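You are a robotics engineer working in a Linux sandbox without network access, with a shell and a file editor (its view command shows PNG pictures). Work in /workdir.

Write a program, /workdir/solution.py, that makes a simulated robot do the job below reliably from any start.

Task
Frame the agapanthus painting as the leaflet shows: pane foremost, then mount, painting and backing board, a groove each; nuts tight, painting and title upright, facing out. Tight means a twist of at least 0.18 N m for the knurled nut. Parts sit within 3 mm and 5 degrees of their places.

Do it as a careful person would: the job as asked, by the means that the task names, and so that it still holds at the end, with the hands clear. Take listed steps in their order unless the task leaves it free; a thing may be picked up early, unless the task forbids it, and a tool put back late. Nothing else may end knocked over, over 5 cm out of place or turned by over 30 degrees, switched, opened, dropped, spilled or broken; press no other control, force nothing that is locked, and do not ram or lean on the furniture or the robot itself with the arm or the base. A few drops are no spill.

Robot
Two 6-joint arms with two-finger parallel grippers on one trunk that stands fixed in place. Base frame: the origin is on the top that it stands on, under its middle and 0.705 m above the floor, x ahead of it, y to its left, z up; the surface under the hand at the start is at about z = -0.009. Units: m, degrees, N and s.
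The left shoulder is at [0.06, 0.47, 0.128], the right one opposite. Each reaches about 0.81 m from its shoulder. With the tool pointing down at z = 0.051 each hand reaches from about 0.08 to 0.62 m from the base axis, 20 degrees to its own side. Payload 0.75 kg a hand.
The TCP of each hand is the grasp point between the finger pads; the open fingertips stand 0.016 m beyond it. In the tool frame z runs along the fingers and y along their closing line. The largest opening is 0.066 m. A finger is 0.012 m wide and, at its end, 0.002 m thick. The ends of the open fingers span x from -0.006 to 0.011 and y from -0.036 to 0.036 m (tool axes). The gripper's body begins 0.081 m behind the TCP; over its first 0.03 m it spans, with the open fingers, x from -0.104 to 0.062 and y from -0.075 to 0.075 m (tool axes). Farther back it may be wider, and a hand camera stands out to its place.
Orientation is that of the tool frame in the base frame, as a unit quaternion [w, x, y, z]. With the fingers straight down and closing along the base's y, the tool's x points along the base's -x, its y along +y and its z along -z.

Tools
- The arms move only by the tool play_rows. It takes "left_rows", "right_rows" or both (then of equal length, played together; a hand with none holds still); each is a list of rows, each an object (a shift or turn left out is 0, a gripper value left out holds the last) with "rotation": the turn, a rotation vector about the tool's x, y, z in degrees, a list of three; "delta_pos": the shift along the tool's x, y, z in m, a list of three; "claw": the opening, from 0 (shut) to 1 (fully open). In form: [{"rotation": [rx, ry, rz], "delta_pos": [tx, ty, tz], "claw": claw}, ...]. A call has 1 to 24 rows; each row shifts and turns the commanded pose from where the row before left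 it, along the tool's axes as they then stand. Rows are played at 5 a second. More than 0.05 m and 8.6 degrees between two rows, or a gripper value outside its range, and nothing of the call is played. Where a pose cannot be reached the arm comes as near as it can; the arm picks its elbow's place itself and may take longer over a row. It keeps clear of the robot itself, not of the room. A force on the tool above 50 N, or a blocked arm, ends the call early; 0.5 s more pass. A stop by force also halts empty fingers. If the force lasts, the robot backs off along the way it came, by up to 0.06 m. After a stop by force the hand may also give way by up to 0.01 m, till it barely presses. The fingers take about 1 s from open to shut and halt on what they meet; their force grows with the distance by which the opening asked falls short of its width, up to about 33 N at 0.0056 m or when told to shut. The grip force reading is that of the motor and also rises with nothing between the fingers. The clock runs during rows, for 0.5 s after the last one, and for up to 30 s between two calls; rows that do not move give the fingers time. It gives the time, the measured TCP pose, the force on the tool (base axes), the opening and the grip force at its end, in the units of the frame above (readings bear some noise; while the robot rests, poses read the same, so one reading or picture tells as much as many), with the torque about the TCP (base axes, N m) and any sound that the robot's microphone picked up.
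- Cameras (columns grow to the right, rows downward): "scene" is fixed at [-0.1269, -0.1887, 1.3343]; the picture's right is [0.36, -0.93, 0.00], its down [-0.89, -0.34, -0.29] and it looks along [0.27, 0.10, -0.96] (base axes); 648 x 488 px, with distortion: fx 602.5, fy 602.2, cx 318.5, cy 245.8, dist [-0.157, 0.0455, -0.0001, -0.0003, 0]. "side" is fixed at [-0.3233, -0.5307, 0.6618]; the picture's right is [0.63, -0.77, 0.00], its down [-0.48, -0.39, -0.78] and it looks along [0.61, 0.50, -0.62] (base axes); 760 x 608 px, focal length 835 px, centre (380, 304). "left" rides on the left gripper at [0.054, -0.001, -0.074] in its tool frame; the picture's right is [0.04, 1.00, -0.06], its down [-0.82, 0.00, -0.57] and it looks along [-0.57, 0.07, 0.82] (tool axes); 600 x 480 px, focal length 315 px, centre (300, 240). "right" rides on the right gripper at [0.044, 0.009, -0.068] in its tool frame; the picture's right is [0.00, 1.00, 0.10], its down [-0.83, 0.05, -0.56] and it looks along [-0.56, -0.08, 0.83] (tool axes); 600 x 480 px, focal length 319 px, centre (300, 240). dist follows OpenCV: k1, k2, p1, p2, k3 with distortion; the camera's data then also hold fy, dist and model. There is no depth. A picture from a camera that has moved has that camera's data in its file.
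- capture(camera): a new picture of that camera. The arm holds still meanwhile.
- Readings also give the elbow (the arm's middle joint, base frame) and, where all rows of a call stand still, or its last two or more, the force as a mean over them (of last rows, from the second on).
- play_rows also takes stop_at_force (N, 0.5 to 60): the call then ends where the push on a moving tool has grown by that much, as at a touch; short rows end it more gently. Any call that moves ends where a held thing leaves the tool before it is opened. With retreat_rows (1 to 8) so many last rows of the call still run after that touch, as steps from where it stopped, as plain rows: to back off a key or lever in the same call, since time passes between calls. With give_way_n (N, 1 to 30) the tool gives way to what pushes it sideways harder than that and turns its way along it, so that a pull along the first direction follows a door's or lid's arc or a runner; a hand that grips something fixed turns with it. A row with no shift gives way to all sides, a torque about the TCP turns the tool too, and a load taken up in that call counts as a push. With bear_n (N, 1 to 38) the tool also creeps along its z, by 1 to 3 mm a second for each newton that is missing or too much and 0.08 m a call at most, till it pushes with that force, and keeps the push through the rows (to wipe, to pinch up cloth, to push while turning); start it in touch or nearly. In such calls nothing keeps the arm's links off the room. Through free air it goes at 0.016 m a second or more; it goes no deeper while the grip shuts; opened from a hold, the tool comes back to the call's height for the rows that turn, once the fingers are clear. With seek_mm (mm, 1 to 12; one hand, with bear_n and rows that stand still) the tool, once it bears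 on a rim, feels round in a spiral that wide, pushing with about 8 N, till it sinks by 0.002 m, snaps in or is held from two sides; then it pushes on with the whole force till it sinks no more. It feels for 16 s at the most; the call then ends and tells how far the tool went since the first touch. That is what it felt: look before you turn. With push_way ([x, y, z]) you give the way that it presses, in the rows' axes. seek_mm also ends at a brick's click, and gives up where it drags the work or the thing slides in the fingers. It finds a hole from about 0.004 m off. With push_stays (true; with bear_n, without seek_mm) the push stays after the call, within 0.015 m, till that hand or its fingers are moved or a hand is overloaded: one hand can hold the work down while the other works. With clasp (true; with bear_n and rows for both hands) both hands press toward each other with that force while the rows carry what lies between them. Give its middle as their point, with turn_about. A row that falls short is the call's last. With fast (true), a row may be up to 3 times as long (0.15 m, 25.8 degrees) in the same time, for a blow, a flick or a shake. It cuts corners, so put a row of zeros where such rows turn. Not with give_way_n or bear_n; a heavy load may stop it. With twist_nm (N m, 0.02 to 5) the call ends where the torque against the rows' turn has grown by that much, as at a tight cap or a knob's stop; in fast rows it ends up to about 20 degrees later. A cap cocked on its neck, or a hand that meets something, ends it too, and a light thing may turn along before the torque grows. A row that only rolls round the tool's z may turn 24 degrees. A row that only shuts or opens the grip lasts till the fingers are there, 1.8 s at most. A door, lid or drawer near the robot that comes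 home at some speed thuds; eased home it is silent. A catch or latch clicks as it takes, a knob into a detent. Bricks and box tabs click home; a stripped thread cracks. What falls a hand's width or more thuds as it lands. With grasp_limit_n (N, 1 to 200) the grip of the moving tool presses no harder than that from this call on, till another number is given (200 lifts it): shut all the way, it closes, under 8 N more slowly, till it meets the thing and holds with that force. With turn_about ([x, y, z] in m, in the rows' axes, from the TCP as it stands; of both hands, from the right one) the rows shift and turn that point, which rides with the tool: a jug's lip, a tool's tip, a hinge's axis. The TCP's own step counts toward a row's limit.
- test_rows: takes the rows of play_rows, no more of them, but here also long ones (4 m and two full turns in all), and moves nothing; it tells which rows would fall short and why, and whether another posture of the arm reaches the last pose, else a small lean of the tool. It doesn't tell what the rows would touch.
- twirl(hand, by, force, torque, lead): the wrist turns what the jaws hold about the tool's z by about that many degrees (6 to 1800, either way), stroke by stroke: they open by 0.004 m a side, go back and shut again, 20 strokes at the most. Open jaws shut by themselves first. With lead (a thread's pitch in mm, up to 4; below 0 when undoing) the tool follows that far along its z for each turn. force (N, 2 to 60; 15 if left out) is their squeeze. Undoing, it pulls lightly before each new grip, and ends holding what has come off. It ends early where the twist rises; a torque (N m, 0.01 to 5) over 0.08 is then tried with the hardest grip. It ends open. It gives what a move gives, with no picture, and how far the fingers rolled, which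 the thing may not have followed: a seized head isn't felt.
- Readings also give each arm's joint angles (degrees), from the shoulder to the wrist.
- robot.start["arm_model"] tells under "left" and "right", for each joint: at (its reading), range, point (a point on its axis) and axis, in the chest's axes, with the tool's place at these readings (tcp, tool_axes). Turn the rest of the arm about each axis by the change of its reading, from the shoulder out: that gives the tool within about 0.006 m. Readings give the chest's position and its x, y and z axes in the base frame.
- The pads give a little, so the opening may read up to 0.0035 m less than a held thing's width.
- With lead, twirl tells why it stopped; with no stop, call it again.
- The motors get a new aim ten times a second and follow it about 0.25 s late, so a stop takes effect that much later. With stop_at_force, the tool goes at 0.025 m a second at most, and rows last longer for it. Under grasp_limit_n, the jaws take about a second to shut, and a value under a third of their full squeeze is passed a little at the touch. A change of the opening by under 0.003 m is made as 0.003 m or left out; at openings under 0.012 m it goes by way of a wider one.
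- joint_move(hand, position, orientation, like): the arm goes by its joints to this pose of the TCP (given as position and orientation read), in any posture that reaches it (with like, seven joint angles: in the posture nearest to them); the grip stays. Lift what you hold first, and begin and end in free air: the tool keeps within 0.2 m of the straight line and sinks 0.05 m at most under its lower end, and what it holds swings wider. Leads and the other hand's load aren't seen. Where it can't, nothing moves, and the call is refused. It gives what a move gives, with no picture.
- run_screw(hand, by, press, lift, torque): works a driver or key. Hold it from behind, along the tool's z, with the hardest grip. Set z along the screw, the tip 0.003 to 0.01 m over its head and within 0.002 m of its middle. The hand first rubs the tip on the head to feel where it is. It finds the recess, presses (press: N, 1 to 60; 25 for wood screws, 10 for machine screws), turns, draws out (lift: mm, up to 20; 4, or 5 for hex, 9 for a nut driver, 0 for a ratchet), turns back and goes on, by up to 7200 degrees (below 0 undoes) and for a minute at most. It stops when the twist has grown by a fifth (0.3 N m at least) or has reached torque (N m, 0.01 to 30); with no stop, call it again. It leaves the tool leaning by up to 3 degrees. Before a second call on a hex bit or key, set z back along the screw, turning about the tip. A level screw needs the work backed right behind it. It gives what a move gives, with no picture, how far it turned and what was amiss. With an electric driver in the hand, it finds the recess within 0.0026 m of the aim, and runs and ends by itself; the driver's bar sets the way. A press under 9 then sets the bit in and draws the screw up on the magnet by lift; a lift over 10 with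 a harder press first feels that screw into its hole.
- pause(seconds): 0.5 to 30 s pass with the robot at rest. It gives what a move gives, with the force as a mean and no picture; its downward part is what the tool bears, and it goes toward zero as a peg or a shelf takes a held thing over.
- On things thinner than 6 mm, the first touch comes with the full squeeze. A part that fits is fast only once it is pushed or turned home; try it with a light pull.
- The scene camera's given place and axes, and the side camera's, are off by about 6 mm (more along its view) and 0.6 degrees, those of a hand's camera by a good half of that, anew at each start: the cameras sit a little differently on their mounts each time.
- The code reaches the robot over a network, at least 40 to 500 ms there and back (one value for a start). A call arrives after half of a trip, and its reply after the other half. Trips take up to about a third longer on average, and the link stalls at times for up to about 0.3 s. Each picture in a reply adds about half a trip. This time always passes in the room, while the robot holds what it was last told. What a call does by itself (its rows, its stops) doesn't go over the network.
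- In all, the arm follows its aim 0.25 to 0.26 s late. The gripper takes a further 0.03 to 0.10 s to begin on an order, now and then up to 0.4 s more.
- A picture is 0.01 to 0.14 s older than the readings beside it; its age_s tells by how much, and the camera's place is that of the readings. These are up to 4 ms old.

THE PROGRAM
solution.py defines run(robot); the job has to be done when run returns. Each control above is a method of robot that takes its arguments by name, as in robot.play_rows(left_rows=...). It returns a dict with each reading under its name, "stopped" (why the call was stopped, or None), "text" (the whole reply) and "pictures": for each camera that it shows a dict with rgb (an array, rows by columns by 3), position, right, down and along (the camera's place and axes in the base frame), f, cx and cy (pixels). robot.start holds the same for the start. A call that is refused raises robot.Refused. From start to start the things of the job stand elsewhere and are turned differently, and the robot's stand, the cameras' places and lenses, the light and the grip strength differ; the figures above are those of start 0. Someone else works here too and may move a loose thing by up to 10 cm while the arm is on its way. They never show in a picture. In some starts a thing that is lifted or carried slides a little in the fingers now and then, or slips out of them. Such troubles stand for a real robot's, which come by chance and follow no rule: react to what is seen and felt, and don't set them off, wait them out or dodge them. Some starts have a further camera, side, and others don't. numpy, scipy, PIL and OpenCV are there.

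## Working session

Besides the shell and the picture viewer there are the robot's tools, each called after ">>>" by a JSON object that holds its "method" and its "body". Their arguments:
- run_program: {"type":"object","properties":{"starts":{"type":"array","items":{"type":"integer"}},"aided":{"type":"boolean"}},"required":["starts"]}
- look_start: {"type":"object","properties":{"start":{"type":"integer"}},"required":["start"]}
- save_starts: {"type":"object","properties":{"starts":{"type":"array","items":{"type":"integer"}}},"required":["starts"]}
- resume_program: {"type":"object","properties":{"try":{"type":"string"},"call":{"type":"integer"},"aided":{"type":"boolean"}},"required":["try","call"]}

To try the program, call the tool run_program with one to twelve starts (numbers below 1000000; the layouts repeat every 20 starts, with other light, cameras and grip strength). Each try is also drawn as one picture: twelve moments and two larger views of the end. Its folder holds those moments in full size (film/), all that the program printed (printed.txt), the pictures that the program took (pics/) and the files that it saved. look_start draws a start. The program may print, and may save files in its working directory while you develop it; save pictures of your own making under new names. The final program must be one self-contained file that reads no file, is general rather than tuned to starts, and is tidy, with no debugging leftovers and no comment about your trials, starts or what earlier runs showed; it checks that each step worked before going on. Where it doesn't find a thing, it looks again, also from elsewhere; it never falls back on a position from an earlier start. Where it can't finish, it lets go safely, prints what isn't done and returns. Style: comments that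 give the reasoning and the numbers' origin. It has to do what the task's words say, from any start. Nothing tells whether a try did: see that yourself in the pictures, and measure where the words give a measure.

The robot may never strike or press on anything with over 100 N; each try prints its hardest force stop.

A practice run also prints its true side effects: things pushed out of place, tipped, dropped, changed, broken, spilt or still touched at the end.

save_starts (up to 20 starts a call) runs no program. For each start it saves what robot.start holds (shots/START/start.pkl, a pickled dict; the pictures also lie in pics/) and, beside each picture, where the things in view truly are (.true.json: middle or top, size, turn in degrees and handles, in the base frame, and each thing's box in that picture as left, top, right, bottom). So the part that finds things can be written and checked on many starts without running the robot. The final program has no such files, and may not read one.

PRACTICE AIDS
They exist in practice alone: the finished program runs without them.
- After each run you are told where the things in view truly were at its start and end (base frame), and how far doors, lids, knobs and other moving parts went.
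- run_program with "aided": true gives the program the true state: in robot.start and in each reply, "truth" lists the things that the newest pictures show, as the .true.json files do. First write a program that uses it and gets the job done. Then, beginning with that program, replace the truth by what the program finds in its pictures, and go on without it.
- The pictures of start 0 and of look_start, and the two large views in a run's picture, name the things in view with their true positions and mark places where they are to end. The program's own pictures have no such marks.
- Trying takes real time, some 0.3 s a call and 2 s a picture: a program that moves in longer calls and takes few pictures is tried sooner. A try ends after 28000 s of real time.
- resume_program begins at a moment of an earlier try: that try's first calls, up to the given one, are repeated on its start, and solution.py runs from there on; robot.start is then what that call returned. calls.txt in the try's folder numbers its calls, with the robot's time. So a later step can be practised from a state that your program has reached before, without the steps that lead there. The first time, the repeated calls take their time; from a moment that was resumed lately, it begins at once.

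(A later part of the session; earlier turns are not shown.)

```bash
cd /workdir && cat src/c_estimate.py src/d_vision.py
```

```text
# ------------------------------------------------------------------------------- estimate

def spread(shifts_mm, turns_deg):
    """Standard deviations for a pose; one number stands for all three axes."""
    return np.r_[np.broadcast_to(shifts_mm, 3) * MM, np.broadcast_to(turns_deg, 3) * DEG]


class Estimate:
    """An extended Kalman filter. Its models are functions of the state that take whole
    arrays of states, so one call gives all the derivatives."""

    PROBE = 1e-3            # standard deviations, for the derivatives

    def __init__(self):
        self.x, self.cov = np.zeros(0), np.zeros((0, 0))
        self.size_slot = self.unknowns([0.05, 0.08])

    def unknowns(self, deviations):
        slot = slice(len(self.x), len(self.x) + len(deviations))
        self.x = np.pad(self.x, (0, len(deviations)))
        self.cov = np.pad(self.cov, (0, len(deviations)))
        self.cov[slot, slot] = np.diag(np.square(deviations))
        return slot

    def size(self, x=None):
        """The kit's scale along X, Y and Z."""
        return 1 + (self.x if x is None else x)[..., self.size_slot][..., [0, 0, 1]]

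    def scaled(self, point_mm, x=None):
        """The shift to a point of the parts' tables, at the kit's true size."""
        point = self.size(x) * point_mm * MM
        return from_vector(np.concatenate([point, 0 * point], -1))

    def snapshot(self):
        return self.x.copy(), self.cov.copy()

    def restore(self, snapshot):
        self.x, self.cov = snapshot[0].copy(), snapshot[1].copy()

    def slopes(self, model):
        """A square root of the covariance, and the model's change along each of its columns."""
        values, vectors = np.linalg.eigh(self.cov)
        root = vectors * np.sqrt(np.maximum(values, 0))
        outputs = model(self.x + self.PROBE * np.vstack([0 * self.x, root.T]))
        return root, (outputs[1:] - outputs[0]).reshape(len(root), -1).T / self.PROBE

    def modes(self, model, count):
        """The ways of changing the state by one deviation that change the model most."""
        root, slopes = self.slopes(model)
        ways = np.linalg.eigh(slopes.T @ slopes)[1][:, ::-1][:, :count]
        return root @ ways, slopes @ ways

    def absorb(self, modes, step, information):
        """Move by step along the modes, about which that much has been learnt."""
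        unit = np.eye(len(step))
        self.x = self.x + modes @ step
        self.cov = self.cov - modes @ (unit - inv(unit + information)) @ modes.T

    def constrain(self, model, deviations):
        """Take in that the model's outputs are zero, within the given deviations."""
        modes, slopes = self.modes(lambda x: model(x) / deviations, len(deviations))
        information, step = slopes.T @ slopes, np.zeros(len(deviations))
        for _ in range(3):
            miss = slopes @ step - model(self.x + modes @ step) / deviations
            step = np.linalg.solve(np.eye(len(step)) + information, slopes.T @ miss)
        self.absorb(modes, step, information)

    def fade(self, slot, kept, deviations):
        """Let these unknowns drift back toward their first spread; kept is the share that stays."""
        self.x[slot] *= kept
        self.cov[slot] *= kept
        self.cov[:, slot] *= kept
        self.cov[slot, slot] += (1 - kept ** 2) * np.diag(np.square(deviations))


class Body:
    """Anything with an uncertain pose. It rides on its parent: the table, a part or a hand."""

    def __init__(self, estimate, parent=None, base=None, deviations=(0,) * 6):
        self.estimate, self.parent = estimate, parent
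        self.base = np.eye(4) if base is None else base
        self.slot, self.slack, self.pivot = estimate.unknowns(deviations), deviations, (0, 0, 0)

    def on_parent(self, x=None):
        return self.base @ from_vector((self.estimate.x if x is None else x)[..., self.slot])

    def pose(self, x=None):
        return self.parent.pose(x) @ self.on_parent(x) if self.parent else self.on_parent(x)

    def put(self, parent, slack, where=None, pivot=(0, 0, 0)):
        """Ride on parent from now on, at where(state) or else where the body is now.

        slack tells how far it may be off that place, and how far it may slip later on.
        """
        estimate, where = self.estimate, where or self.pose

        def relative(x):
            return inv(parent.pose(x)) @ where(x)

        base = relative(estimate.x)
        root, slopes = estimate.slopes(lambda x: to_vector(inv(base) @ relative(x)))
        root[self.slot] = slopes
        estimate.x[self.slot], estimate.cov = 0, root @ root.T
        self.parent, self.base, self.slack, self.pivot = parent, base, slack, pivot
        self.loosen(slack)

    def loosen(self, deviations):
        """Allow for a chance move in the body's own axes, turning about its pivot."""
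        lever = np.eye(6)
        lever[:3, 3:] = np.cross(self.pivot, np.eye(3)).T
        self.estimate.cov[self.slot, self.slot] += lever @ np.diag(np.square(deviations)) @ lever.T


class Thing(Body):
    """A part of the kit, or a stand. It has no parent while its place is not known."""

    def __init__(self, estimate, name):
        super().__init__(estimate)
        self.name, self.shape = name, SHAPES[name]

    def stretched(self, x=None):
        """Takes the points of its shape to the base frame."""
        size = self.estimate.size(x)
        return self.pose(x) * np.concatenate([size, np.ones_like(size[..., :1])], -1)[..., None, :]

    def at(self, *point_mm, x=None):
        """The pose, with this thing's axes, of a point of the parts' tables."""
        return self.pose(x) @ self.estimate.scaled(point_mm, x)

    def middle(self):
        return carry(self.stretched(), (self.shape.low + self.shape.high) / 2)


# --------------------------------------------------------------------------------- vision

TO_LUMA_CHROMA = np.array([[0.3, 0.59, 0.11], [0.7, -0.59, -0.11], [-0.3, -0.59, 0.89]])
TO_YELLOWNESS = np.array([[20, 50, -70], [-30, 30, 0], [4, 4, 0]])
DIRECTIONS = 8              # classes of edge direction in the coarse search
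MARK_SPACING = 7            # px between the samples along an edge
GOOD_FIT = 0.55             # a right fit finds some 85 % of its edges, a wrong one under 40 %


def camera_pose(data):
    axes = Rotation.from_matrix(np.c_[data['right'], data['down'], data['along']])
    return from_vector(np.r_[data['position'], axes.as_rotvec()])


def gradient(image):
    smooth = cv2.GaussianBlur(image.astype('f'), (0, 0), 0.7)
    return [cv2.Scharr(smooth, -1, 1 - axis, axis, scale=1 / 32) for axis in (X, Y)]


def ray_hits(eye, points, boxes, reach=1.0, skin=0.2 * MM):
    """Whether the rays from eye toward the points enter a box before reach times their length."""
    way = points - eye
    way = np.where(np.abs(way) < 1e-12, 1e-12, way)[:, None]
    first, second = (boxes[:, 0] + skin - eye) / way, (boxes[:, 1] - skin - eye) / way
    enter, leave = np.minimum(first, second).max(2), np.maximum(first, second).min(2)
    return ((enter < leave) & (enter < reach) & (leave > 0)).any(1)


def best_step(score, slopes, widths, draws):
    """Cross-entropy search along whitened modes, while the score is blurred less and less."""
    random = np.random.default_rng(0)
    count = slopes.shape[-1]
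    steps = random.normal(size=(draws, count)) * random.uniform(0.2, 1.5, (draws, 1))
    metric = slopes.T @ slopes / len(slopes)
    for width in widths:
        best = steps[np.argsort(0.5 * (steps ** 2).sum(1) - score(steps, width))[:25]]
        scatter = np.linalg.cholesky(inv(metric / (0.4 * width) ** 2 + 3 * np.eye(count)))
        steps = np.repeat(best, 30, 0)
        steps = np.vstack([best, steps + random.normal(size=steps.shape) @ scatter.T])
    return best[0]


class Marks:
    """Sample points on those edges of a thing that a picture should show."""

    def __init__(self, picture, thing, others=()):
        view = picture.view(thing)
        back = inv(view)
        edges = thing.shape.edges_from(back[:3, 3])
        rays = carry(view, edges)
        rays /= norm(rays, axis=2, keepdims=True)
        lengths = picture.focal[X] * norm(rays[:, 0] - rays[:, 1], axis=1)
        spacing = MARK_SPACING * (2 if thing.shape.clear else 1)    # faint edges: average more
        counts = np.where(lengths > 1.4, np.clip(np.round(lengths / spacing - 0.3), 1, 40), 0)
        edge = np.repeat(np.arange(len(edges)), counts.astype(int))
        place = np.concatenate([(np.arange(count) + 0.7) / (count + 0.4) for count in counts])
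        along = edges[edge, 1] - edges[edge, 0]
        points = edges[edge, 0] + place[:, None] * along
        seen = carry(view, points)
        pixels = picture.project(seen)
        tangents = picture.project(carry(view, points + 1e-3 * along)) - pixels
        spans = norm(tangents, axis=1) + 1e-12
        tangents /= spans[:, None]
        normals = np.c_[-tangents[:, Y], tangents[:, X]]
        metres = seen[:, Z] / picture.focal[X]

        def on_thing(offset):
            beside = seen + np.pad(normals, ((0, 0), (0, 1))) * offset * metres[:, None]
            return ray_hits(back[:3, 3], carry(back, beside), thing.shape.boxes, np.inf, 0)

        keep = picture.shows(seen)
        weights = np.ones(len(points))
        if thing.shape is not NUT:
            keep &= ~ray_hits(back[:3, 3], points, thing.shape.boxes)
            # A crease may not show at all, and close to the outline it would be taken for that.
            crease = on_thing(0.2) & on_thing(-0.2)
            keep &= ~crease | (on_thing(2.5) & on_thing(-2.5))
            weights[crease] = 0.5
        for other in others:
            if other is not thing and not other.shape.clear:
                into = inv(picture.view(other))
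                keep &= ~ray_hits(into[:3, 3], carry(into, seen), other.shape.boxes)
        self.thing, self.count = thing, int(keep.sum())
        self.points, self.pixels, self.weights = points[keep], pixels[keep], weights[keep]
        self.tangents, self.normals = tangents[keep], normals[keep]
        self.spans = np.minimum(spans * 1e3 / counts[edge], spacing)[keep]
        # A third of a pixel of noise and 0.2 mm of error in the shape; the marks of one edge
        # share their error, so that they count as three at most.
        self.noise = np.hypot(0.35, 0.2 * MM / metres[keep]) * (1.4 if thing.shape is NUT else 1)
        self.share = 1 / (1 + np.bincount(edge[keep], minlength=len(edges))[edge[keep]] / 3)
        middle = picture.project(carry(view, (thing.shape.low + thing.shape.high) / 2))
        outward = np.sign(((self.pixels - middle) * self.normals).sum(1))
        self.bleed = outward * (0.7 if thing.shape is NUT else 0)
        angles = np.arctan2(self.normals[:, Y], self.normals[:, X])
        self.directions = np.round(angles * DIRECTIONS / np.pi).astype(int) % DIRECTIONS


class Picture:
    """One picture, to be used before the arms move again."""

    def __init__(self, data, camera, robot_balls):
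        self.rgb, self.camera, self.estimate = np.asarray(data['rgb']), camera, camera.estimate
        self.focal = np.array([data['f'], data.get('fy', data['f'])])
        self.centre = np.array([data['cx'], data['cy']]) - 0.5      # pixel middles are whole
        self.distortion = data.get('dist')
        self.extent = np.array(self.rgb.shape[1::-1])
        self.gradient = gradient(self.rgb @ TO_LUMA_CHROMA.T)
        # Brass is told by its hue alone, which neither its glitter nor its shadow changes.
        self.brass_gradient = gradient(np.log(self.rgb + 12.0) @ TO_YELLOWNESS.T)
        self.edge_distances = None
        self.fits = {}          # for each thing, the share of its edges that was found
        self.robot_depth = np.full(self.rgb.shape[:2], np.inf, 'f')
        centres, radii = carry(inv(camera.pose()), robot_balls[0]), robot_balls[1] + 1.5 * MM
        for index in np.argsort(-centres[:, Z]):
            centre, radius = centres[index], radii[index]
            if centre[Z] > max(radius, 0.45 * norm(centre)):
                size = int(self.focal[X] * radius * norm(centre) / centre[Z] ** 2) + 2
                middle = tuple(int(value) for value in self.project(centre))
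                cv2.circle(self.robot_depth, middle, size, float(centre[Z] - radius), -1)

    def view(self, thing, x=None):
        return inv(self.camera.pose(x)) @ thing.stretched(x)

    def project(self, points):
        flat = points[..., :2] / np.maximum(points[..., 2:], 0.01)
        if self.distortion is not None:
            k1, k2, p1, p2, k3 = self.distortion
            square = np.minimum((flat ** 2).sum(-1, keepdims=True), 1.0)
            skew = 2 * (p2 * flat[..., :1] + p1 * flat[..., 1:])
            flat = (flat * (1 + square * (k1 + square * (k2 + square * k3)) + skew)
                    + square * [p2, p1])
        return flat * self.focal + self.centre

    def lookup(self, pixels):
        """Rows and columns for these pixel places, and whether they lie well in the picture."""
        whole = np.round(pixels).astype(int)
        inside = np.clip(whole, 3, self.extent - 4)
        return inside[..., Y], inside[..., X], (inside == whole).all(-1)

    def shows(self, points):
        """Whether points (camera axes) lie in the picture and are not hidden by the robot."""
        rows, columns, inside = self.lookup(self.project(points))
        return inside & (points[..., Z] > 0.03) & (points[..., Z] < self.robot_depth[rows, columns])

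    def colours(self, points):
        """The colours at points of the base frame, and whether each point is in view."""
        seen = carry(inv(self.camera.pose()), points)
        rows, columns, _ = self.lookup(self.project(seen))
        return self.rgb[rows, columns].astype(float), self.shows(seen)

    def nearness(self, pixels, directions, width):
        """From 1 on an edge of the same direction to 0 far off; 0.3 where nothing can be seen."""
        if self.edge_distances is None:
            gx, gy = self.gradient
            xx, yy, xy = (gx * gx).sum(2), (gy * gy).sum(2), (gx * gy).sum(2)
            angle, strength = np.arctan2(2 * xy, xx - yy) / 2, 20 * np.sqrt(xx + yy)
            edges = cv2.Canny((strength * np.cos(angle)).astype('i2'),
                              (strength * np.sin(angle)).astype('i2'), 60, 140, L2gradient=True)
            self.edge_distances = np.array([cv2.distanceTransform(
                ((edges == 0) | (np.cos(2 * (angle - k * np.pi / DIRECTIONS)) < 0.75)).astype('u1'),
                cv2.DIST_L2, 3) for k in range(DIRECTIONS)])
        rows, columns, inside = self.lookup(pixels)
        near = 1 / (1 + (self.edge_distances[directions, rows, columns] / width) ** 2)
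        return np.where(inside & np.isinf(self.robot_depth[rows, columns]), near, 0.3)

    def crossings(self, marks, reach):
        """Where edges cross each mark's normal (px from the mark), and how strong they are."""
        offsets = np.arange(-reach, reach + 0.1, 0.5)
        across = 0
        places = np.linspace(-0.4, 0.4, 7 if marks.thing.shape.clear else 3)
        slopes = self.brass_gradient if marks.thing.shape is NUT else self.gradient
        for place in places:
            start = marks.pixels + place * marks.spans[:, None] * marks.tangents
            grid = (start[:, None] + offsets[:, None] * marks.normals[:, None]).astype('f')
            for axis in (X, Y):
                across = across + (cv2.remap(slopes[axis], grid, None, cv2.INTER_CUBIC)
                                   * marks.normals[:, axis, None, None])
        # In units of the faintest edge that counts, in grey levels a pixel.
        size = norm(across, axis=2) / len(places) / (1.0 if marks.thing.shape.clear else 2.0)
        before, here, after = size[:, :-4], size[:, 2:-2], size[:, 4:]
        bulge = 2 * here - before - after
        peak = (here >= size[:, 1:-3]) & (here > size[:, 3:-1]) & (here > 1) & (bulge > 0)
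        refined = offsets[2:-2] + np.clip((after - before) / np.maximum(2 * bulge, 1e-6), -0.5, 0.5)
        return refined, np.where(peak, np.minimum(here, 7), 0)

    def pixel_model(self, *all_marks):
        return lambda x: np.concatenate([self.project(carry(self.view(marks.thing, x), marks.points))
                                         for marks in all_marks], -2)

    def align(self, things, others):
        """Bring things to within some pixels of their edges, if they may be farther off."""
        all_marks = [Marks(self, thing, others=others) for thing in things]
        if sum(marks.count for marks in all_marks) < 8:
            return
        model = self.pixel_model(*all_marks)
        every = slice(None, None, 1 + sum(marks.count for marks in all_marks) // 400)
        modes, slopes = self.estimate.modes(lambda x: model(x)[..., every, :], 8)
        doubt = np.sqrt(2 * (slopes ** 2).sum() / len(slopes))
        if doubt < 7:
            return
        pixels = model(self.estimate.x)[every]
        directions = np.concatenate([marks.directions for marks in all_marks])[every]
        weights = np.concatenate([marks.weights for marks in all_marks])[every]

        def score(steps, width):
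            moved = pixels + (steps @ slopes.T).reshape(len(steps), -1, 2)
            return 2 * self.nearness(moved, directions, width) @ weights

        step = best_step(score, slopes, np.geomspace(min(doubt / 2, 10), 1.4, 7), 2500)
        self.estimate.absorb(modes, step, slopes.T @ slopes / len(slopes) / 1.5 ** 2)

    def fit(self, thing, others, least=GOOD_FIT):
        """Fit a thing's edges, and take the result in if enough of them are found.

        Tells whether they were, or gives None if too little of the thing is in view.
        """
        self.fits[thing] = None
        estimate, before = self.estimate, self.estimate.snapshot()
        if not thing.shape.clear:
            self.align([thing], others)
        marks = Marks(self, thing, others=others)
        if marks.count < 8:
            estimate.restore(before)
            return None
        pixels = self.pixel_model(marks)

        def offsets(x):
            return ((pixels(x) - marks.pixels) * marks.normals).sum(-1)

        # A ninth mode changes no state: colour bleeds, so that a nut may look larger than it is.
        modes, slopes = estimate.modes(offsets, 8)
        modes, slopes = np.pad(modes, ((0, 0), (0, 1))), np.c_[slopes, marks.bleed]
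        doubt = np.sqrt((slopes ** 2).sum(1))
        if marks.weights.sum() < min(4 + 2 * doubt.mean(), 14):     # a chance match is too likely
            estimate.restore(before)
            return None
        found, strength = self.crossings(marks, np.clip(round(3 * doubt.max()), 7, 30))
        step, index = np.zeros(9), np.arange(marks.count)

        def score(steps, width):
            # A lone edge on a mark's normal is strong evidence, one among many is weak.
            blurred = cv2.GaussianBlur(strength, (0, 1), 2 * width)
            odds = np.log(0.3 + 0.7 * blurred / (strength.mean(1, keepdims=True) + 0.1))
            bins = np.round(2 * steps @ slopes.T).astype(int) + odds.shape[1] // 2
            return odds[index, bins.clip(0, odds.shape[1] - 1)] @ (marks.weights * marks.share ** 0.5)

        if doubt.mean() > 0.7:
            step = best_step(score, slopes, np.geomspace(max(doubt.mean() / 2, 1), 0.6, 5), 1500)
        for width in (3, 2.5, 2, 2, 1.7, 1.7):
            window = width * marks.noise
            misses = found - (offsets(estimate.x + modes @ step) + step[-1] * marks.bleed)[:, None]
            nearest = (np.log(strength + 1e-300) - 0.5 * (misses / window[:, None]) ** 2).argmax(1)
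            miss = np.where(strength[index, nearest] > 0, misses[index, nearest], 1e3)
            weights = marks.weights * marks.share / (marks.noise * (1 + (miss / window) ** 2)) ** 2
            information = (slopes.T * weights) @ slopes
            step = np.linalg.solve(np.eye(9) + information,
                                   (slopes.T * weights) @ (miss + slopes @ step))
        self.fits[thing] = np.average(np.abs(miss) < 2 * marks.noise, weights=marks.weights)
        if self.fits[thing] < least:
            estimate.restore(before)
            return False
        # From afar, neighbouring edges blur into one, so such a picture is trusted less.
        far = np.median(carry(self.view(thing), marks.points)[:, Z]) / self.focal[X] / MM
        estimate.absorb(modes, step, information / max(far, 1) ** 3)
        return True

    def confirms(self, thing):
        return (self.fits.get(thing) or 0) >= GOOD_FIT
```

```bash
cd /workdir && cat src/e_arm.py src/f_find.py
```

```text
# ----------------------------------------------------------------------------------- arms

# Friction and sag: a joint's reading less its command, after it has moved up or down its range,
# and what the shoulder adds to that with the arm stretched out (measured in free moves).
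LAG = {1: np.array([-0.15, -0.2, -0.1, -0.12, -0.11, -0.13]) * DEG,
       -1: np.array([0.15, 0.77, 0.8, 0.12, 0.32, 0.18]) * DEG}
SHOULDER_LAG = {1: 0.55 * DEG, -1: 2.25 * DEG}
SCATTER = np.array([0.1, 0.13, 0.13, 0.2, 0.2, 0.2]) * DEG      # of where a moved joint sticks
TRAVEL_GAP = 25 * MM        # a fast move strays by up to 10 mm and cuts its corners
ROW_SHIFT, ROW_TURN = 0.026, 5 * DEG    # leaves room in a row's limit for the change of LAG
WOBBLE = spread(0.25, 0.06)             # what the arm's error model leaves unexplained


def loads(q):
    """The weight on shoulder, elbow and wrist, as shares of that with the arm stretched out."""
    fore = np.sin(q[..., 1] + q[..., 2])
    hand = np.sin(q[..., 1] + q[..., 2] + q[..., 4])
    return np.stack([0.6 * np.sin(q[..., 1] + 0.2) + 0.4 * fore, fore, hand], -1)


class Room:
    """Boxes and balls to keep clear of, above the table."""

    def __init__(self, boxes, balls, floor):
        self.boxes = [(inv(pose), np.array(half)) for pose, half in boxes]
        self.balls, self.floor = balls, floor

    def gaps(self, centres, radii):
        """The clearance of each of these balls."""
        flat = centres.reshape(-1, 3)
        least = flat[:, Z] - self.floor
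        for into, half in self.boxes:
            outside = np.maximum(np.abs(carry(into, flat)) - half, 0)
            least = np.minimum(least, np.sqrt(np.einsum('ij,ij->i', outside, outside)))
        for others, sizes in self.balls:
            squares = (flat ** 2).sum(1)[:, None] - 2 * flat @ others.T + (others ** 2).sum(1)
            least = np.minimum(least, (np.sqrt(np.maximum(squares, 0)) - sizes).min(1))
        return least.reshape(centres.shape[:-1]) - radii

    def hides(self, eye, points):
        """Whether something stands between eye and each of the points."""
        hidden = np.zeros(len(points), bool)
        for into, half in self.boxes:
            hidden |= ray_hits(carry(into, eye), carry(into, points), np.array([[-half, half]]))
        for centres, radii in self.balls:
            ways = points - eye
            shares = np.clip((centres - eye) @ ways.T / (ways ** 2).sum(1), 0, 1)
            apart = norm(eye + shares[..., None] * ways - centres[:, None], axis=2)
            hidden |= (apart < radii[:, None]).any(0)
        return hidden


class Arm:
    """One arm. q holds its joint angles as read; poses are the true ones, as estimated."""

    def __init__(self, bench, side):
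        self.bench, self.side, self.estimate = bench, side, bench.estimate
        start = bench.robot.start
        self.signs = np.where([1, 0, 0, 1, 0, 1], -SIDE[side], 1)
        self.foot = Body(self.estimate, deviations=spread(3, 0.5))
        self.offset_slot = self.estimate.unknowns(np.array([0.4, 0.6, 0.8, 2.2, 1.5, 2.2]) * DEG)
        self.sag_slot = self.estimate.unknowns(np.array([0.3, 0.5, 0.2]) * DEG)
        self.wobble_slot = self.estimate.unknowns(WOBBLE)
        self.q = self.joints_read(start)
        self.read(start)
        mount = inv(tool_at(side, self.q)) @ camera_pose(start['pictures'][side])
        self.camera = Body(self.estimate, self, mount, spread(4, 0.35))
        self.lag = {way: lag.copy() for way, lag in LAG.items()}
        self.lose_command()

    def joints_read(self, reply):
        """The angles are given to 0.1 degrees; the tool's position pins them down further."""
        q = np.delete(reply[self.side + '_joint angles'], 2) * DEG * self.signs
        axes = Rotation.from_quat(np.roll(reply[self.side + '_orientation'], -1))
        given = from_vector(np.r_[reply[self.side + '_position'], axes.as_rotvec()])
        trials = tool_at(self.side, q + 1e-3 * np.vstack([np.zeros(6), np.eye(6)]))
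        misses = to_vector(inv(given) @ trials) / spread(0.1, 0.05)
        slopes = (misses[1:] - misses[0]).T
        return q - 1e-3 * np.linalg.solve(np.eye(6) + slopes.T @ slopes, slopes.T @ misses[0])

    def read(self, reply):
        q = self.joints_read(reply)
        self.estimate.fade(self.wobble_slot, np.exp(-norm(q - self.q) / (30 * DEG)), WOBBLE)
        self.q, self.opening = q, reply[self.side + '_gripper_width']

    def lose_command(self):
        """After a stop, the robot's next row starts from about where the arm is."""
        self.command, self.command_known = self.q.copy(), False

    def regain_command(self):
        """Rows are relative, so an error in their start would grow with the way. This names
        the start outright, without moving; it is for free air only."""
        if self.command_known:
            return
        self.lag = {way: lag.copy() for way, lag in LAG.items()}
        q = self.q - self.lags(self.q, 0)
        tool = tool_at(self.side, q)
        try:
            reply = self.bench.call(
                'joint_move', hand=self.side, position=tool[:3, 3].tolist(),
                orientation=np.roll(Rotation.from_matrix(tool[:3, :3]).as_quat(), 1).tolist(),
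                like=np.insert(q * self.signs / DEG, 2, 0).tolist())
        except self.bench.robot.Refused:
            return
        if not reply['stopped']:
            self.command, self.command_known = q, True

    # The error model: each joint's zero is off, and three joints give under their load.

    def joint_errors(self, q, x):
        return x[..., self.offset_slot] + (x[..., self.sag_slot] * loads(q)) @ np.eye(6)[[1, 2, 4]]

    def pose_at(self, q, x=None):
        x = self.estimate.x if x is None else x
        return (self.foot.pose(x) @ tool_at(self.side, q + self.joint_errors(q, x))
                @ from_vector(x[..., self.wobble_slot]))

    def pose(self, x=None):
        return self.pose_at(self.q, x)

    def doubt(self):
        """The deviation of the tool's place against the things; it shrinks with every picture."""
        anchor = next(iter(self.bench.known()), self.bench.table)
        slopes = self.estimate.slopes(lambda x: (inv(anchor.pose(x)) @ self.pose(x))[..., :3, 3])[1]
        return min(norm(slopes) / 3 ** 0.5, 10 * MM)

    def joints(self, tool):
        x = self.estimate.x
        wobble = from_vector(x[self.wobble_slot])
        q = joints_for(self.side, inv(self.foot.pose()) @ tool @ inv(wobble))
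        return q - self.joint_errors(q - self.joint_errors(q, x), x)

    # Keeping clear.

    def load(self):
        return next((thing for thing in self.bench.things.values() if thing.parent is self), None)

    def tool_balls(self, opening=None, load=None, in_hand=None):
        """Balls that cover the hand and what it holds, now or as given."""
        balls = hand_balls(self.opening if opening is None else opening)
        if opening is None and self.load():
            load, in_hand = self.load(), self.load().on_parent()
        if load:
            size = self.estimate.size()
            edges = np.array(block(*zip(load.shape.low * size, load.shape.high * size)))
            points = np.vstack([np.linspace(a, b, 2 + int(norm(a - b) / 0.02)) for a, b in edges])
            points = np.unique(points, axis=0)
            balls = np.vstack([balls, np.c_[carry(in_hand, points), np.full(len(points), MM)]])
        return balls

    def balls(self, q=None, on_tool=None):
        q = self.q if q is None else q
        centres, radii = arm_balls(self.side, q + self.joint_errors(q, self.estimate.x),
                                   self.tool_balls() if on_tool is None else on_tool)
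        return carry(self.foot.pose(), centres), radii

    def gap(self, q, room, on_tool=None):
        return room.gaps(*self.balls(q, on_tool)).min(-1)

    def route(self, goal):
        """Postures to pass on a clear way to goal, or None: straight, or by one or two detours."""
        room, on_tool = self.bench.room(self), self.tool_balls()
        ends = np.array([self.q, goal])
        end_balls = self.balls(ends, on_tool)
        end_gaps, least_room = room.gaps(*end_balls), min(joint_room(ends).min(), 0) - DEG
        levers = np.array([0.5, 0.5, 0.4, 0.25, 0.25, 0.12])

        def clear(q):
            # At the ends a ball may be closer to things than it should come on the way.
            centres, radii = self.balls(q, on_tool)
            allowed = (end_gaps - 2 * MM + 0.15 * norm(centres[:, None] - end_balls[0], axis=3))
            enough = room.gaps(centres, radii) > np.minimum(TRAVEL_GAP, allowed.min(1))
            return enough.all(1) & (joint_room(q) >= least_room)

        def free(a, b):
            way = np.linspace(a, b, 3 + int(np.abs(a - b) @ levers / 0.02))
            return clear(way[2::5]).all() and clear(way).all()

        if free(self.q, goal):
            return [goal]
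        random = np.random.default_rng(0)
        vias = self.q + random.uniform(-0.2, 1.2, (1200, 1)).clip(0, 1) * (goal - self.q)
        vias += (random.normal([0, -0.7, 0, 0, 0, 0], 1, vias.shape) / levers
                 * random.uniform(0.02, 0.16, (len(vias), 1)))
        vias = vias[clear(vias)]
        vias = vias[norm((vias[:, None] - ends) * levers, axis=2).sum(1).argsort()]
        from_start, to_goal = [], []
        for via in vias[::2]:
            first, second = free(self.q, via), free(via, goal)
            if first and second:
                return [via, goal]
            from_start += [via] * int(first)
            to_goal += [via] * int(second)
        pairs = itertools.product(from_start[:-16:-1], to_goal[:-16:-1])
        return next(([a, b, goal] for a, b in pairs if free(a, b)), None)

    # Moving.

    def lags(self, q, ways):
        """Each joint's lag when it moves up (1) or down (-1); for 0, the middle between them."""
        stretch = loads(q)[..., :1] * np.eye(6)[1]
        return sum((self.lag[way] + SHOULDER_LAG[way] * stretch) * (1 + way * ways) / 2
                   for way in (1, -1))

    def send(self, commands, opening=None, **options):
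        """Play joint commands as rows. Gives why the call was stopped, or None."""
        commands = np.vstack([self.command, commands, commands[-1:], commands[-1:]])  # to rest
        tools = tool_at(self.side, commands)
        rows = [{'delta_pos': step[:3].tolist(), 'rotation': (step[3:] / DEG).tolist()}
                for step in to_vector(inv(tools[:-1]) @ tools[1:]).round(9)]
        if opening is not None:
            rows[0]['claw'] = min(opening / MAX_OPENING, 1.0)
        for first in range(0, len(rows), 24):
            reply = self.bench.call('play_rows', **{self.side + '_rows': rows[first:first + 24]},
                                    **options)
            if reply['stopped']:
                self.lose_command()
                return reply['stopped']
        self.command = commands[-1]
        return None

    def follow(self, path, learn=True, **options):
        """Pass through postures, leading each joint by its lag. A joint that is to stay is
        commanded to the middle of its friction band. In free air the lags are learnt anew."""
        path = np.atleast_2d(path)
        steps = np.diff(np.vstack([self.q, path]), axis=0)
        ways = np.sign(steps) * (np.abs(steps) > 1e-5)
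        stopped = self.send(path - self.lags(path, ways), **options)
        if learn and not stopped:
            miss = np.clip(self.q - path[-1], -DEG, DEG) * np.abs(ways[-1])
            for way in (1, -1):
                self.lag[way] += np.where(ways[-1] == way, 0.6, 0.2) * miss
        return stopped

    def glide(self, tool, step=12 * MM, **options):
        """Move the tool in a straight line, which the caller has checked."""
        path = self.joints(between(self.pose(), tool, step))
        if joint_room(path).min() < min(joint_room(self.q), 0) - 2.5 * DEG:
            raise Trouble(f'the {self.side} arm does not reach along a straight move')
        return self.follow(path, **options)

    def travel(self, goal, opening=None):
        """Go to a posture through free air."""
        corners = self.route(goal)
        if corners is None:
            raise Trouble(f'the {self.side} arm finds no clear way')
        self.regain_command()
        path = [self.q]
        for corner in corners:
            tools = tool_at(self.side, np.linspace(path[-1], corner, 21))
            steps = to_vector(inv(tools[:-1]) @ tools[1:]) * 20
            count = max(norm(steps[:, :3], axis=1).max() / ROW_SHIFT,
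                        norm(steps[:, 3:], axis=1).max() / ROW_TURN,
                        np.abs(corner - path[-1]).max() / (8 * DEG))
            shares = np.linspace(0, 1, int(count) + 2)[1:]
            shares = np.insert(shares, -1, 1 - shares[0] / 3)       # ease into each corner
            path += list(path[-1] + shares[:, None] * (corner - path[-1]))
        stopped = self.follow(path[1:], opening=opening)
        if stopped:
            raise Trouble(f'the {self.side} arm was stopped on its way: {stopped}')

    def settle(self, goal, tolerance, work=np.eye(4), tries=25):
        """Bring the pose work (on the tool) to goal, within a tolerance in goal's axes.

        Each joint that is moved sticks again some way off, so only the fewest are moved that
        are expected to pay, again and again until the readings are right.
        """
        subsets = [np.array(chosen) for chosen in itertools.product((0, 1), repeat=6)][1:]
        for attempt in range(tries + 1):
            trials = self.pose_at(self.q + 1e-4 * np.vstack([np.zeros(6), np.eye(6)]))
            misses = to_vector(inv(goal) @ trials @ work) / tolerance
            miss, slopes = misses[0], (misses[1:] - misses[0]).T / 1e-4
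            if np.abs(miss).max() < 1 + 0.5 * attempt / tries:
                return True
            if attempt == tries:
                return False
            steps = [-np.linalg.lstsq(slopes * chosen, miss, rcond=1e-9)[0] for chosen in subsets]
            costs = [(((miss + slopes @ step) ** 2 + 0.5 * (slopes * SCATTER) ** 2 @ chosen) ** 2).sum()
                     + 1e3 * (np.abs(miss + slopes @ step).max() > 0.8)
                     for step, chosen in zip(steps, subsets)]
            step = steps[np.argmin(costs)]
            count = 1 + int(np.abs(step).max() / DEG)
            stopped = self.follow(self.q + np.arange(1, count + 1)[:, None] / count * step)
            if stopped:
                raise Trouble(f'the {self.side} arm was stopped while aiming: {stopped}')

    def grip(self, opening):
        """Move the fingers alone; they have arrived when this returns."""
        rows = [{'claw': min(opening / MAX_OPENING, 1.0)}, {}, {}]
        if self.bench.call('play_rows', **{self.side + '_rows': rows})['stopped']:
            self.lose_command()


# -------------------------------------------------------------------------------- finding

def within(u, v, half_u, half_v):
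    return (np.abs(u) < half_u) & (np.abs(v) < half_v)


def ramp(value, start, end):
    return np.clip((value - start) / (end - start), 0, 1)


class TopView:
    """A picture laid onto the level of the low parts' tops, for finding things by colour.

    Colours are taken relative to the table's, which cancels the light and the camera's cast.
    Cells that are hidden by what is already known count as unseen.
    """

    CELL = 3 * MM

    def __init__(self, bench, picture, height=16 * MM):
        self.table = bench.table.pose()[Z, 3]
        xs, ys = np.arange(-0.07, 0.75, self.CELL), np.arange(-0.6, 0.6, self.CELL)
        self.points = np.stack(np.broadcast_arrays(xs[:, None], ys, self.table + height), -1)
        colours, seen = picture.colours(self.points)
        known = Room(bench.boxes(), [], self.table)
        seen[seen] = ~known.hides(picture.camera.pose()[:3, 3], self.points[seen])
        logs = np.log(colours + 8)
        red, green, blue = np.moveaxis(logs - np.median(logs[seen | ~seen.any()], axis=0), -1, 0)
        self.seen, self.light = seen, (red + green + blue) / 3
        warmth = np.maximum(red - blue, 1.3 * (red - green))
        self.wood = seen * ramp(warmth, 0.08, 0.18)
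        self.blue = seen * ramp(blue - red, 0.3, 0.5)
        self.brass = seen * ramp(green - blue, 0.15, 0.55)
        self.slate = seen * ramp(self.light, -0.3, -0.5) * ramp(warmth, 0.18, 0.08)

    def matches(self, layers, yaws, least, count=3, reach=130):
        """The best places, as poses on the table, of a pattern that scores at least so much.

        A layer is (weight, map, region); a region is a test on a thing's own X and Y in mm.
        """
        span = np.arange(-(reach // 3), reach // 3 + 1) * self.CELL / MM
        x, y = span[:, None], span
        scores = []
        for yaw in yaws:
            u, v = x * np.cos(yaw) + y * np.sin(yaw), y * np.cos(yaw) - x * np.sin(yaw)
            kernels = [region(u, v).astype('f') for _, _, region in layers]
            scores.append(sum(cv2.filter2D(cells.astype('f'), -1, weight * kernel / kernel.sum(),
                                           borderType=cv2.BORDER_CONSTANT)
                              for (weight, cells, _), kernel in zip(layers, kernels)))
        best, best_yaw, poses = np.max(scores, 0), np.argmax(scores, 0), []
        while len(poses) < count and best.max() >= least:
            cell = np.unravel_index(best.argmax(), best.shape)
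            poses.append(shift(*self.points[cell][:2], self.table) @ turn(Z, yaws[best_yaw[cell]]))
            best[norm(self.points - self.points[cell], axis=2) < 0.012] = -1
        return poses

    def candidates(self, thing):
        """Likely poses of a standing thing; the edge fit has the last word."""
        def slab(cells, half_u, half_v, rim=12):
            return [(1, cells, lambda u, v: within(u, v, half_u, half_v)),
                    (-1, cells, lambda u, v: (within(u, v, half_u + rim, half_v + rim)
                                              & ~within(u, v, half_u, half_v)))]

        yaws = np.arange(-180, 0, 4) * DEG      # a half turn, with the front toward the robot
        if thing.name == 'frame':
            return self.matches(slab(self.slate + self.wood, 107, 46) + [
                (1, self.slate, lambda u, v: within(u, np.abs(v) - 35, 100, 9)),
                (1, self.wood, lambda u, v: within(u, v, 85, 14))], yaws, 1.2, 6)
        if thing.name in RACKS:
            own_half = self.points[..., Y] * SIDE[thing.name.split()[0]] > -0.04
            return self.matches(slab((self.wood + self.blue) * own_half, 85, 59), yaws, 0.35, 12)
        if thing.name == 'holder':
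            return self.matches(slab(self.wood, 44, 12, 8), yaws, 0.4, 5)
        if thing.name == 'rail':
            return self.matches(slab(self.wood, 90, 18), yaws, 0.4, 6)
        return self.matches([(1, self.brass, lambda u, v: np.hypot(u, v) < 12),
                             (-1, self.brass, lambda u, v: np.abs(np.hypot(u, v) - 21) < 4)],
                            [0], 0.25, 6, 30)

    def leaflet(self):
        """The pose of the leaflet's lower edge, or None: 0.4 m of bright paper that rises from
        its shadow on the table, with a dark panel printed above its right half."""
        ahead, behind = np.roll(self.light, 1, 0), np.roll(self.light, -1, 0)
        bare = np.roll(self.seen & (self.wood < 0.5) & (self.light > -0.45), 3, 0)
        step = ramp(behind - ahead, 0.03, 0.15) * (behind > -0.2) * bare
        found = self.matches([(1, step, lambda u, v: within(u, v, 200, 3)),
                              (0.5, self.seen & (self.light < -0.4),
                               lambda u, v: within(u - 100, v - 50, 75, 25))],
                             np.arange(-125, -55) * DEG, 0.55, 1, 230)
        return found[0] if found else None
```

```bash
cd /workdir && cat src/g_bench.py src/h_survey.py
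```

```text
# ---------------------------------------------------------------------------------- bench

# The robot's own stand, as (middle, half size): the mast's foot, the mast, the arms' feet.
FIXTURES = [((0, 0, 0.04), (0.056, 0.056, 0.065)), ((-0.1, 0, 0.4), (0.125, 0.03, 0.3)),
            ((0.0, 0.47, 0.03), (0.145, 0.11, 0.05)), ((0.0, -0.47, 0.03), (0.145, 0.11, 0.05))]
# The arms stay over the table: beyond its far edge and its ends stand a wall and furniture.
FIXTURES += [((0.95, 0, 0.5), (0.2, 1, 0.5)), ((0.3, 0.93, 0.3), (1, 0.2, 0.3)),
             ((0.3, -0.93, 0.3), (1, 0.2, 0.3))]
NUDGED = spread((5, 5, 0.05), (0.02, 0.02, 3))      # a loose thing that may have been touched
IN_SLOT = spread((1.5, 0.8, 0.3), (3, 0.1, 0.4))    # a plate leans in its slot either way
STOCK = {'left rack': [('pane', -RACK_SLOT_Y, RACK_FLOOR), ('painting', RACK_SLOT_Y, RACK_FLOOR)],
         'right rack': [('mount', -RACK_SLOT_Y, RACK_FLOOR),
                        ('backing board', RACK_SLOT_Y, RACK_FLOOR)],
         'holder': [('title', 0, HOLDER_FLOOR)]}


class Bench:
    """The robot, its cameras and all that is known of the things before it."""

    def __init__(self, robot):
        self.robot, self.estimate = robot, Estimate()
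        self.table = Body(self.estimate, None, shift(z=-0.005), spread((0, 0, 6), 0))
        self.things = {name: Thing(self.estimate, name) for name in SHAPES}
        self.frame = self.things['frame']
        self.arms = {side: Arm(self, side) for side in SIDE}
        self.cameras = {side: arm.camera for side, arm in self.arms.items()}
        self.cameras['scene'] = Body(self.estimate, None,
                                     camera_pose(robot.start['pictures']['scene']),
                                     spread((5, 5, 12), 0.5))
        self.leaflet = None     # the pose of its lower edge

    def call(self, control, **arguments):
        reply = getattr(self.robot, control)(**arguments)
        for arm in self.arms.values():
            arm.read(reply)
        return reply

    def other(self, arm):
        return next(other for other in self.arms.values() if other is not arm)

    def known(self):
        def placed(body):
            return placed(body.parent) if isinstance(body, Thing) else body is not None

        return [thing for thing in self.things.values() if placed(thing)]

    def boxes(self, without=()):
        """(pose, half size) of the leaflet and of all known things."""
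        boxes = []
        if self.leaflet is not None:    # up to 0.47 m wide and 0.29 m high, leaning some 20 degrees
            boxes.append((self.leaflet @ turn(X, -17 * DEG) @ shift(0, 0.09, 0.1), (0.25, 0.1, 0.21)))
        for thing in self.known():
            if thing not in without:
                pose = thing.pose()
                boxes += [(pose @ shift(*(low + high) / 2), (high - low) / 2)
                          for low, high in thing.shape.boxes * self.estimate.size()]
        return boxes

    def room(self, arm=None, without=()):
        """What stands in the way; for a given arm, the other arm too."""
        boxes = [(shift(*middle), half) for middle, half in FIXTURES]
        boxes += self.boxes([*without, arm and arm.load()])
        if not all(self.things[name].parent for name in ('frame',) + RACKS):
            boxes.append((shift(0.35, 0, 0), (0.3, 0.36, 0.175)))   # a tall thing may be anywhere
        if self.leaflet is None:
            far = max([0.38] + [thing.middle()[X] for thing in self.known()]) + 0.08
            boxes.append((shift(far) @ turn(Y, 17 * DEG) @ shift(0.1, 0, 0.1), (0.1, 0.6, 0.21)))
        return Room(boxes, [self.other(arm).balls()] if arm else [], self.table.pose()[Z, 3])

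    # Going places.

    def park(self, arm):
        """Draw the arm in beside the work, out of the scene camera's and the other arm's way."""
        q = np.array([25 * SIDE[arm.side], -32, 105, 0, 95, 0]) * DEG
        if np.abs(arm.q - q).max() > 4 * DEG:
            arm.travel(q)

    def go(self, arm, q, opening=None):
        """Travel to a posture; the other arm makes way if it has to."""
        other = self.other(arm)
        if arm.gap(q, Room([], [other.balls()], -1)) < TRAVEL_GAP or arm.route(q) is None:
            self.park(other)
        arm.travel(q, opening)

    def viewpoints(self, arm, target, distances, room):
        """Clear postures in which the hand's camera has target above its fingers, and the
        camera's pose in each."""
        random, count = np.random.default_rng(0), 4000
        tools = (pointing_down(random.uniform(-180, 180, count) * DEG,
                               random.uniform(-50, 95, count) * DEG)
                 @ turn(X, random.normal(0, 20 * DEG, count)))
        ahead = random.uniform(*distances, (count, 1, 1)) * [0, -0.2, 0.98]
        tools[:, :3, 3] = target - carry(tools @ arm.camera.on_parent(), ahead)[:, 0]
        postures = arm.joints(tools)
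        postures = postures[joint_room(postures) > 3 * DEG]
        postures = postures[arm.gap(postures, room) > TRAVEL_GAP + 3 * arm.doubt()]
        return postures, arm.pose_at(postures) @ arm.camera.on_parent()

    def go_to_any(self, arm, postures, costs):
        """Travel to the cheapest of these postures that can be got to; gives its index or None."""
        for index in np.argsort(costs)[:15:3]:
            if np.isfinite(costs[index]) and arm.route(postures[index]) is not None:
                arm.travel(postures[index], None if arm.load() else MAX_OPENING)
                return index
        return None

    # Looking.

    def picture(self, camera):
        data = self.robot.capture(camera=camera)['pictures'][camera]
        balls = [np.concatenate(part) for part in zip(*(arm.balls() for arm in self.arms.values()))]
        return Picture(data, self.cameras[camera], balls)

    def look(self, camera):
        """Take a picture and fit all known things to it; picture.fits tells how each did."""
        picture, known = self.picture(camera), self.known()
        picture.align([thing for thing in known
                       if not thing.shape.clear and not isinstance(thing.parent, Arm)], known)
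        for thing in sorted(known, key=lambda thing: (
                thing.parent is not self.table, thing.shape.clear, -Marks(picture, thing).count)):
            before = self.estimate.snapshot()
            picture.fit(thing, known)
            first, after = picture.fits[thing], self.estimate.snapshot()
            if first is not None and first < 0.85:
                # It may have slipped, or an earlier fit was wrong: try afresh.
                self.estimate.restore(before)
                thing.loosen(thing.slack)
                if not picture.fit(thing, known, max(first + 0.12, GOOD_FIT)):
                    self.estimate.restore(after)
                    picture.fits[thing] = first
        return picture

    def stand_at(self, thing, picture, pose):
        """Put a thing on the table where a top view of this picture has it."""
        thing.put(self.table, NUDGED, lambda x: self.table.pose(x) @ inv(self.table.pose()) @ pose)
        thing.loosen(spread((40, 40, 0), (0, 0, 5)))
        ends = np.array([[thing.shape.low[X], 0, 0.016], [thing.shape.high[X], 0, 0.016]])
        seen = carry(picture.view(thing), ends)

        def moved(x):
            pixels = picture.project(carry(picture.view(thing, x), ends)) - picture.project(seen)
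            return pixels.reshape(x.shape[:-1] + (4,))

        doubt = 4 * MM + 0.05 * thing.shape.high[X]
        self.estimate.constrain(moved, np.full(4, doubt * picture.focal[X] / seen[:, Z].mean()))
        # A stand comes with its plates; which sheet is which is told later, from nearby.
        for name, y, z in STOCK.get(thing.name, ()):
            self.stand_in(self.things[name], thing, y, z)

    def slot_darkness(self, picture, y):
        """How much darker than its banks the frame's base is where the title's slot would be."""
        points = np.stack(np.meshgrid(np.linspace(-22, 22, 12), y + np.array([-7, -1, 0, 1, 7]),
                                      BASE_TOP), -1)[:, :, 0] * MM
        colours, seen = picture.colours(carry(self.frame.stretched(), points))
        eye = inv(picture.view(self.frame))[:3, 3]
        if seen.mean() < 0.8 or ray_hits(eye, points[2], self.frame.shape.boxes).any():
            return 0.15         # halfway between a plain base and a slot
        grey = np.median(colours.mean(2), axis=1) + 1
        return 1 - grey[1:4].min() / grey[[0, 4]].min()

    def find(self, thing, picture):
        """Search the whole picture for a thing that stands on the table."""
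        riders = [part for part in self.things.values() if part.parent is thing]
        was, thing.parent = heading(thing.pose()), None
        candidates, room = TopView(self, picture).candidates(thing), Room(self.boxes(), [], -1)
        before = self.estimate.snapshot()

        def attempt(pose):
            self.estimate.restore(before)
            self.stand_at(thing, picture, pose)
            picture.fit(thing, self.known())
            stands_free = room.gaps(thing.middle()[None], 0.8 * thing.shape.high[Y])[0] > 0
            return stands_free * (picture.fits[thing] or 0)

        qualities = []
        for pose in candidates:
            qualities.append(attempt(pose))
            if qualities[-1] > 0.8:
                break
        if max(qualities, default=0) < GOOD_FIT:
            self.estimate.restore(before)
            thing.parent = None
            return False
        pose = candidates[np.argmax(qualities)]
        attempt(pose)
        # The title's slot tells the frame's front. Once parts are in it, they may hide the slot.
        if thing is self.frame and (
                abs(wrap(heading(pose) - was)) > np.pi / 2 if riders else
                self.slot_darkness(picture, -TITLE_Y) > self.slot_darkness(picture, TITLE_Y)):
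            attempt(pose @ turn(Z, np.pi))
        thing.loosen(NUDGED / 2)
        return True

    def stand_in(self, plate, stand, y, z, turned=False):
        plate.put(stand, IN_SLOT, lambda x: stand.at(0, y, z, x=x) @ turn(Z, np.pi * turned))


# --------------------------------------------------------------------------------- survey

class Watch:
    """An arm that looks at some points, each time from where that tells most that is new."""

    def __init__(self, arm, points, distances=(0.13, 0.26), keep_clear=()):
        self.arm, self.points, self.distances = arm, np.array(points), distances
        self.keep_clear = list(keep_clear)      # balls: where the other arm is going to be
        self.information = np.tile(np.eye(3) / (2 * MM) ** 2, (len(self.points), 1, 1))

    def move(self):
        """Go to the next viewpoint; tells whether there was one."""
        arm, room = self.arm, self.arm.bench.room(self.arm)
        scene = Room(arm.bench.boxes([arm.bench.other(arm).load()]), list(room.balls), room.floor)
        room.balls += self.keep_clear
        postures, cameras = arm.bench.viewpoints(arm, self.points.mean(0), self.distances, room)
        if not len(postures):
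            return False
        seen = carry(inv(cameras), self.points)
        right, down = seen[..., X] / seen[..., Z], seen[..., Y] / seen[..., Z]
        # The picture is free above the fingers, and between them.
        shown = (np.abs(right) < 0.8) & (np.abs(down + 0.15) < 0.45) & (seen[..., Z] > 0.06)
        shown &= (down < -0.15) | (np.abs(right) < 0.22)
        shown &= ~np.array([scene.hides(camera[:3, 3], self.points) for camera in cameras])
        rays = self.points - cameras[:, None, :3, 3]
        lengths = norm(rays, axis=2)[..., None, None]
        across = np.eye(3) - rays[..., None] * rays[..., None, :] / lengths ** 2
        totals = self.information + shown[..., None, None] * across / (lengths / 500) ** 2
        costs = np.sqrt(np.einsum('nkii,i->nk', inv(totals), [1, 1, 0.1])).mean(1) / MM
        costs += 0.04 * norm(postures - arm.q, axis=1)
        index = arm.bench.go_to_any(arm, postures, np.where(shown.any(1), costs, np.inf))
        if index is not None:
            self.information = totals[index]
        return index is not None

    def look(self):
        return self.arm.bench.look(self.arm.side)

    def pictures(self, count):
        """Pictures from so many viewpoints, as far as there are any."""
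        for _ in range(count):
            if not self.move():
                return
            yield self.look()


def look_from(arm, way, point, distances):
    """A picture of a point, taken as nearly as may be from that way; None if out of reach."""
    postures, cameras = arm.bench.viewpoints(arm, point, distances, arm.bench.room(arm))
    ways = cameras[:, :3, 3] - point
    costs = norm(ways / norm(ways, axis=1, keepdims=True) - np.divide(way, norm(way)), axis=1)
    if arm.bench.go_to_any(arm, postures, costs + 0.02 * norm(postures - arm.q, axis=1)) is None:
        return None
    return arm.bench.look(arm.side)


def search(bench, things):
    """Find things on the table: by the scene camera, else by going over it with the hands'."""
    for arm in bench.arms.values():
        bench.park(arm)
    picture = bench.look('scene')
    if bench.leaflet is None:
        bench.leaflet = TopView(bench, picture, 0).leaflet()
    missing = [thing for thing in things if not bench.find(thing, picture)]
    for y, x, arm in itertools.product((0.25, 0.07), (0.33, 0.15, 0.48), bench.arms.values()):
        if missing and not arm.load():
            picture = look_from(arm, UP, np.array([x, y * SIDE[arm.side], 0]), (0.28, 0.42))
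            missing = [thing for thing in missing if not (picture and bench.find(thing, picture))]
            bench.park(arm)
    if missing:
        raise Trouble('not to be seen: ' + ', '.join(thing.name for thing in missing))


# How the sheets look against the table, as logarithms: blue over red, red over green (doubled)
# and brightness (a third, as it changes with the shade). The pane is nearly the table itself.
SHEET_LOOKS = {'mount': (0.8, -0.7, -0.33), 'backing board': (-0.33, 0.36, -0.2),
               'painting': (0.1, -0.06, 0.09), 'pane': (0.05, -0.14, -0.1)}


def face_colours(picture, plate, half_x, zs):
    """Logarithms of red, green and blue over a part of a plate's face, less the table's."""
    points = np.stack(np.meshgrid(np.linspace(-half_x, half_x, 60), 0, np.linspace(*zs, 15)), -1)
    colours, seen = picture.colours(carry(plate.stretched(), points.reshape(-1, 3) * MM))
    table = np.median(picture.rgb[np.isinf(picture.robot_depth)], axis=0)
    return np.log((colours[seen] + 8) / (table + 8)).T


def tell_sheets_apart(bench):
    """Seen from over a rack's middle, neither of its sheets hides the other."""
    slots, looks = [], []
    for arm, name in zip(bench.arms.values(), RACKS):
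        rack = bench.things[name]
        picture = look_from(arm, UP, rack.middle(), (0.25, 0.32))
        for sheet, y, z in STOCK[name]:
            colours = picture and face_colours(picture, bench.things[sheet], 72, (91, 102))
            if colours is None or not colours.size:
                raise Trouble(f'the sheets in the {name} cannot be seen')
            red, green, blue = colours
            slots.append((rack, y, z))
            looks.append(np.median([blue - red, 2 * (red - green), colours.mean(0) / 3], axis=1))
    order = min(itertools.permutations(SHEETS),
                key=lambda names: norm(np.subtract([SHEET_LOOKS[name] for name in names], looks)))
    for name, slot in zip(order, slots):
        bench.stand_in(bench.things[name], *slot)


def survey(bench):
    """Find all things, tell the sheets apart and learn the errors of both arms."""
    things = bench.things
    search(bench, [things[name] for name in ('frame',) + RACKS + ('holder', 'rail') + NUTS])
    tell_sheets_apart(bench)
    for arm, rack in zip(bench.arms.values(), RACKS):
        bench.park(bench.other(arm))
        points = [things[rack].at(0, 0, RACK_TOP + 5), bench.frame.at(0, 0, POST_TOP)]
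        list(Watch(arm, [point[:3, 3] for point in points], (0.22, 0.34)).pictures(3))
```

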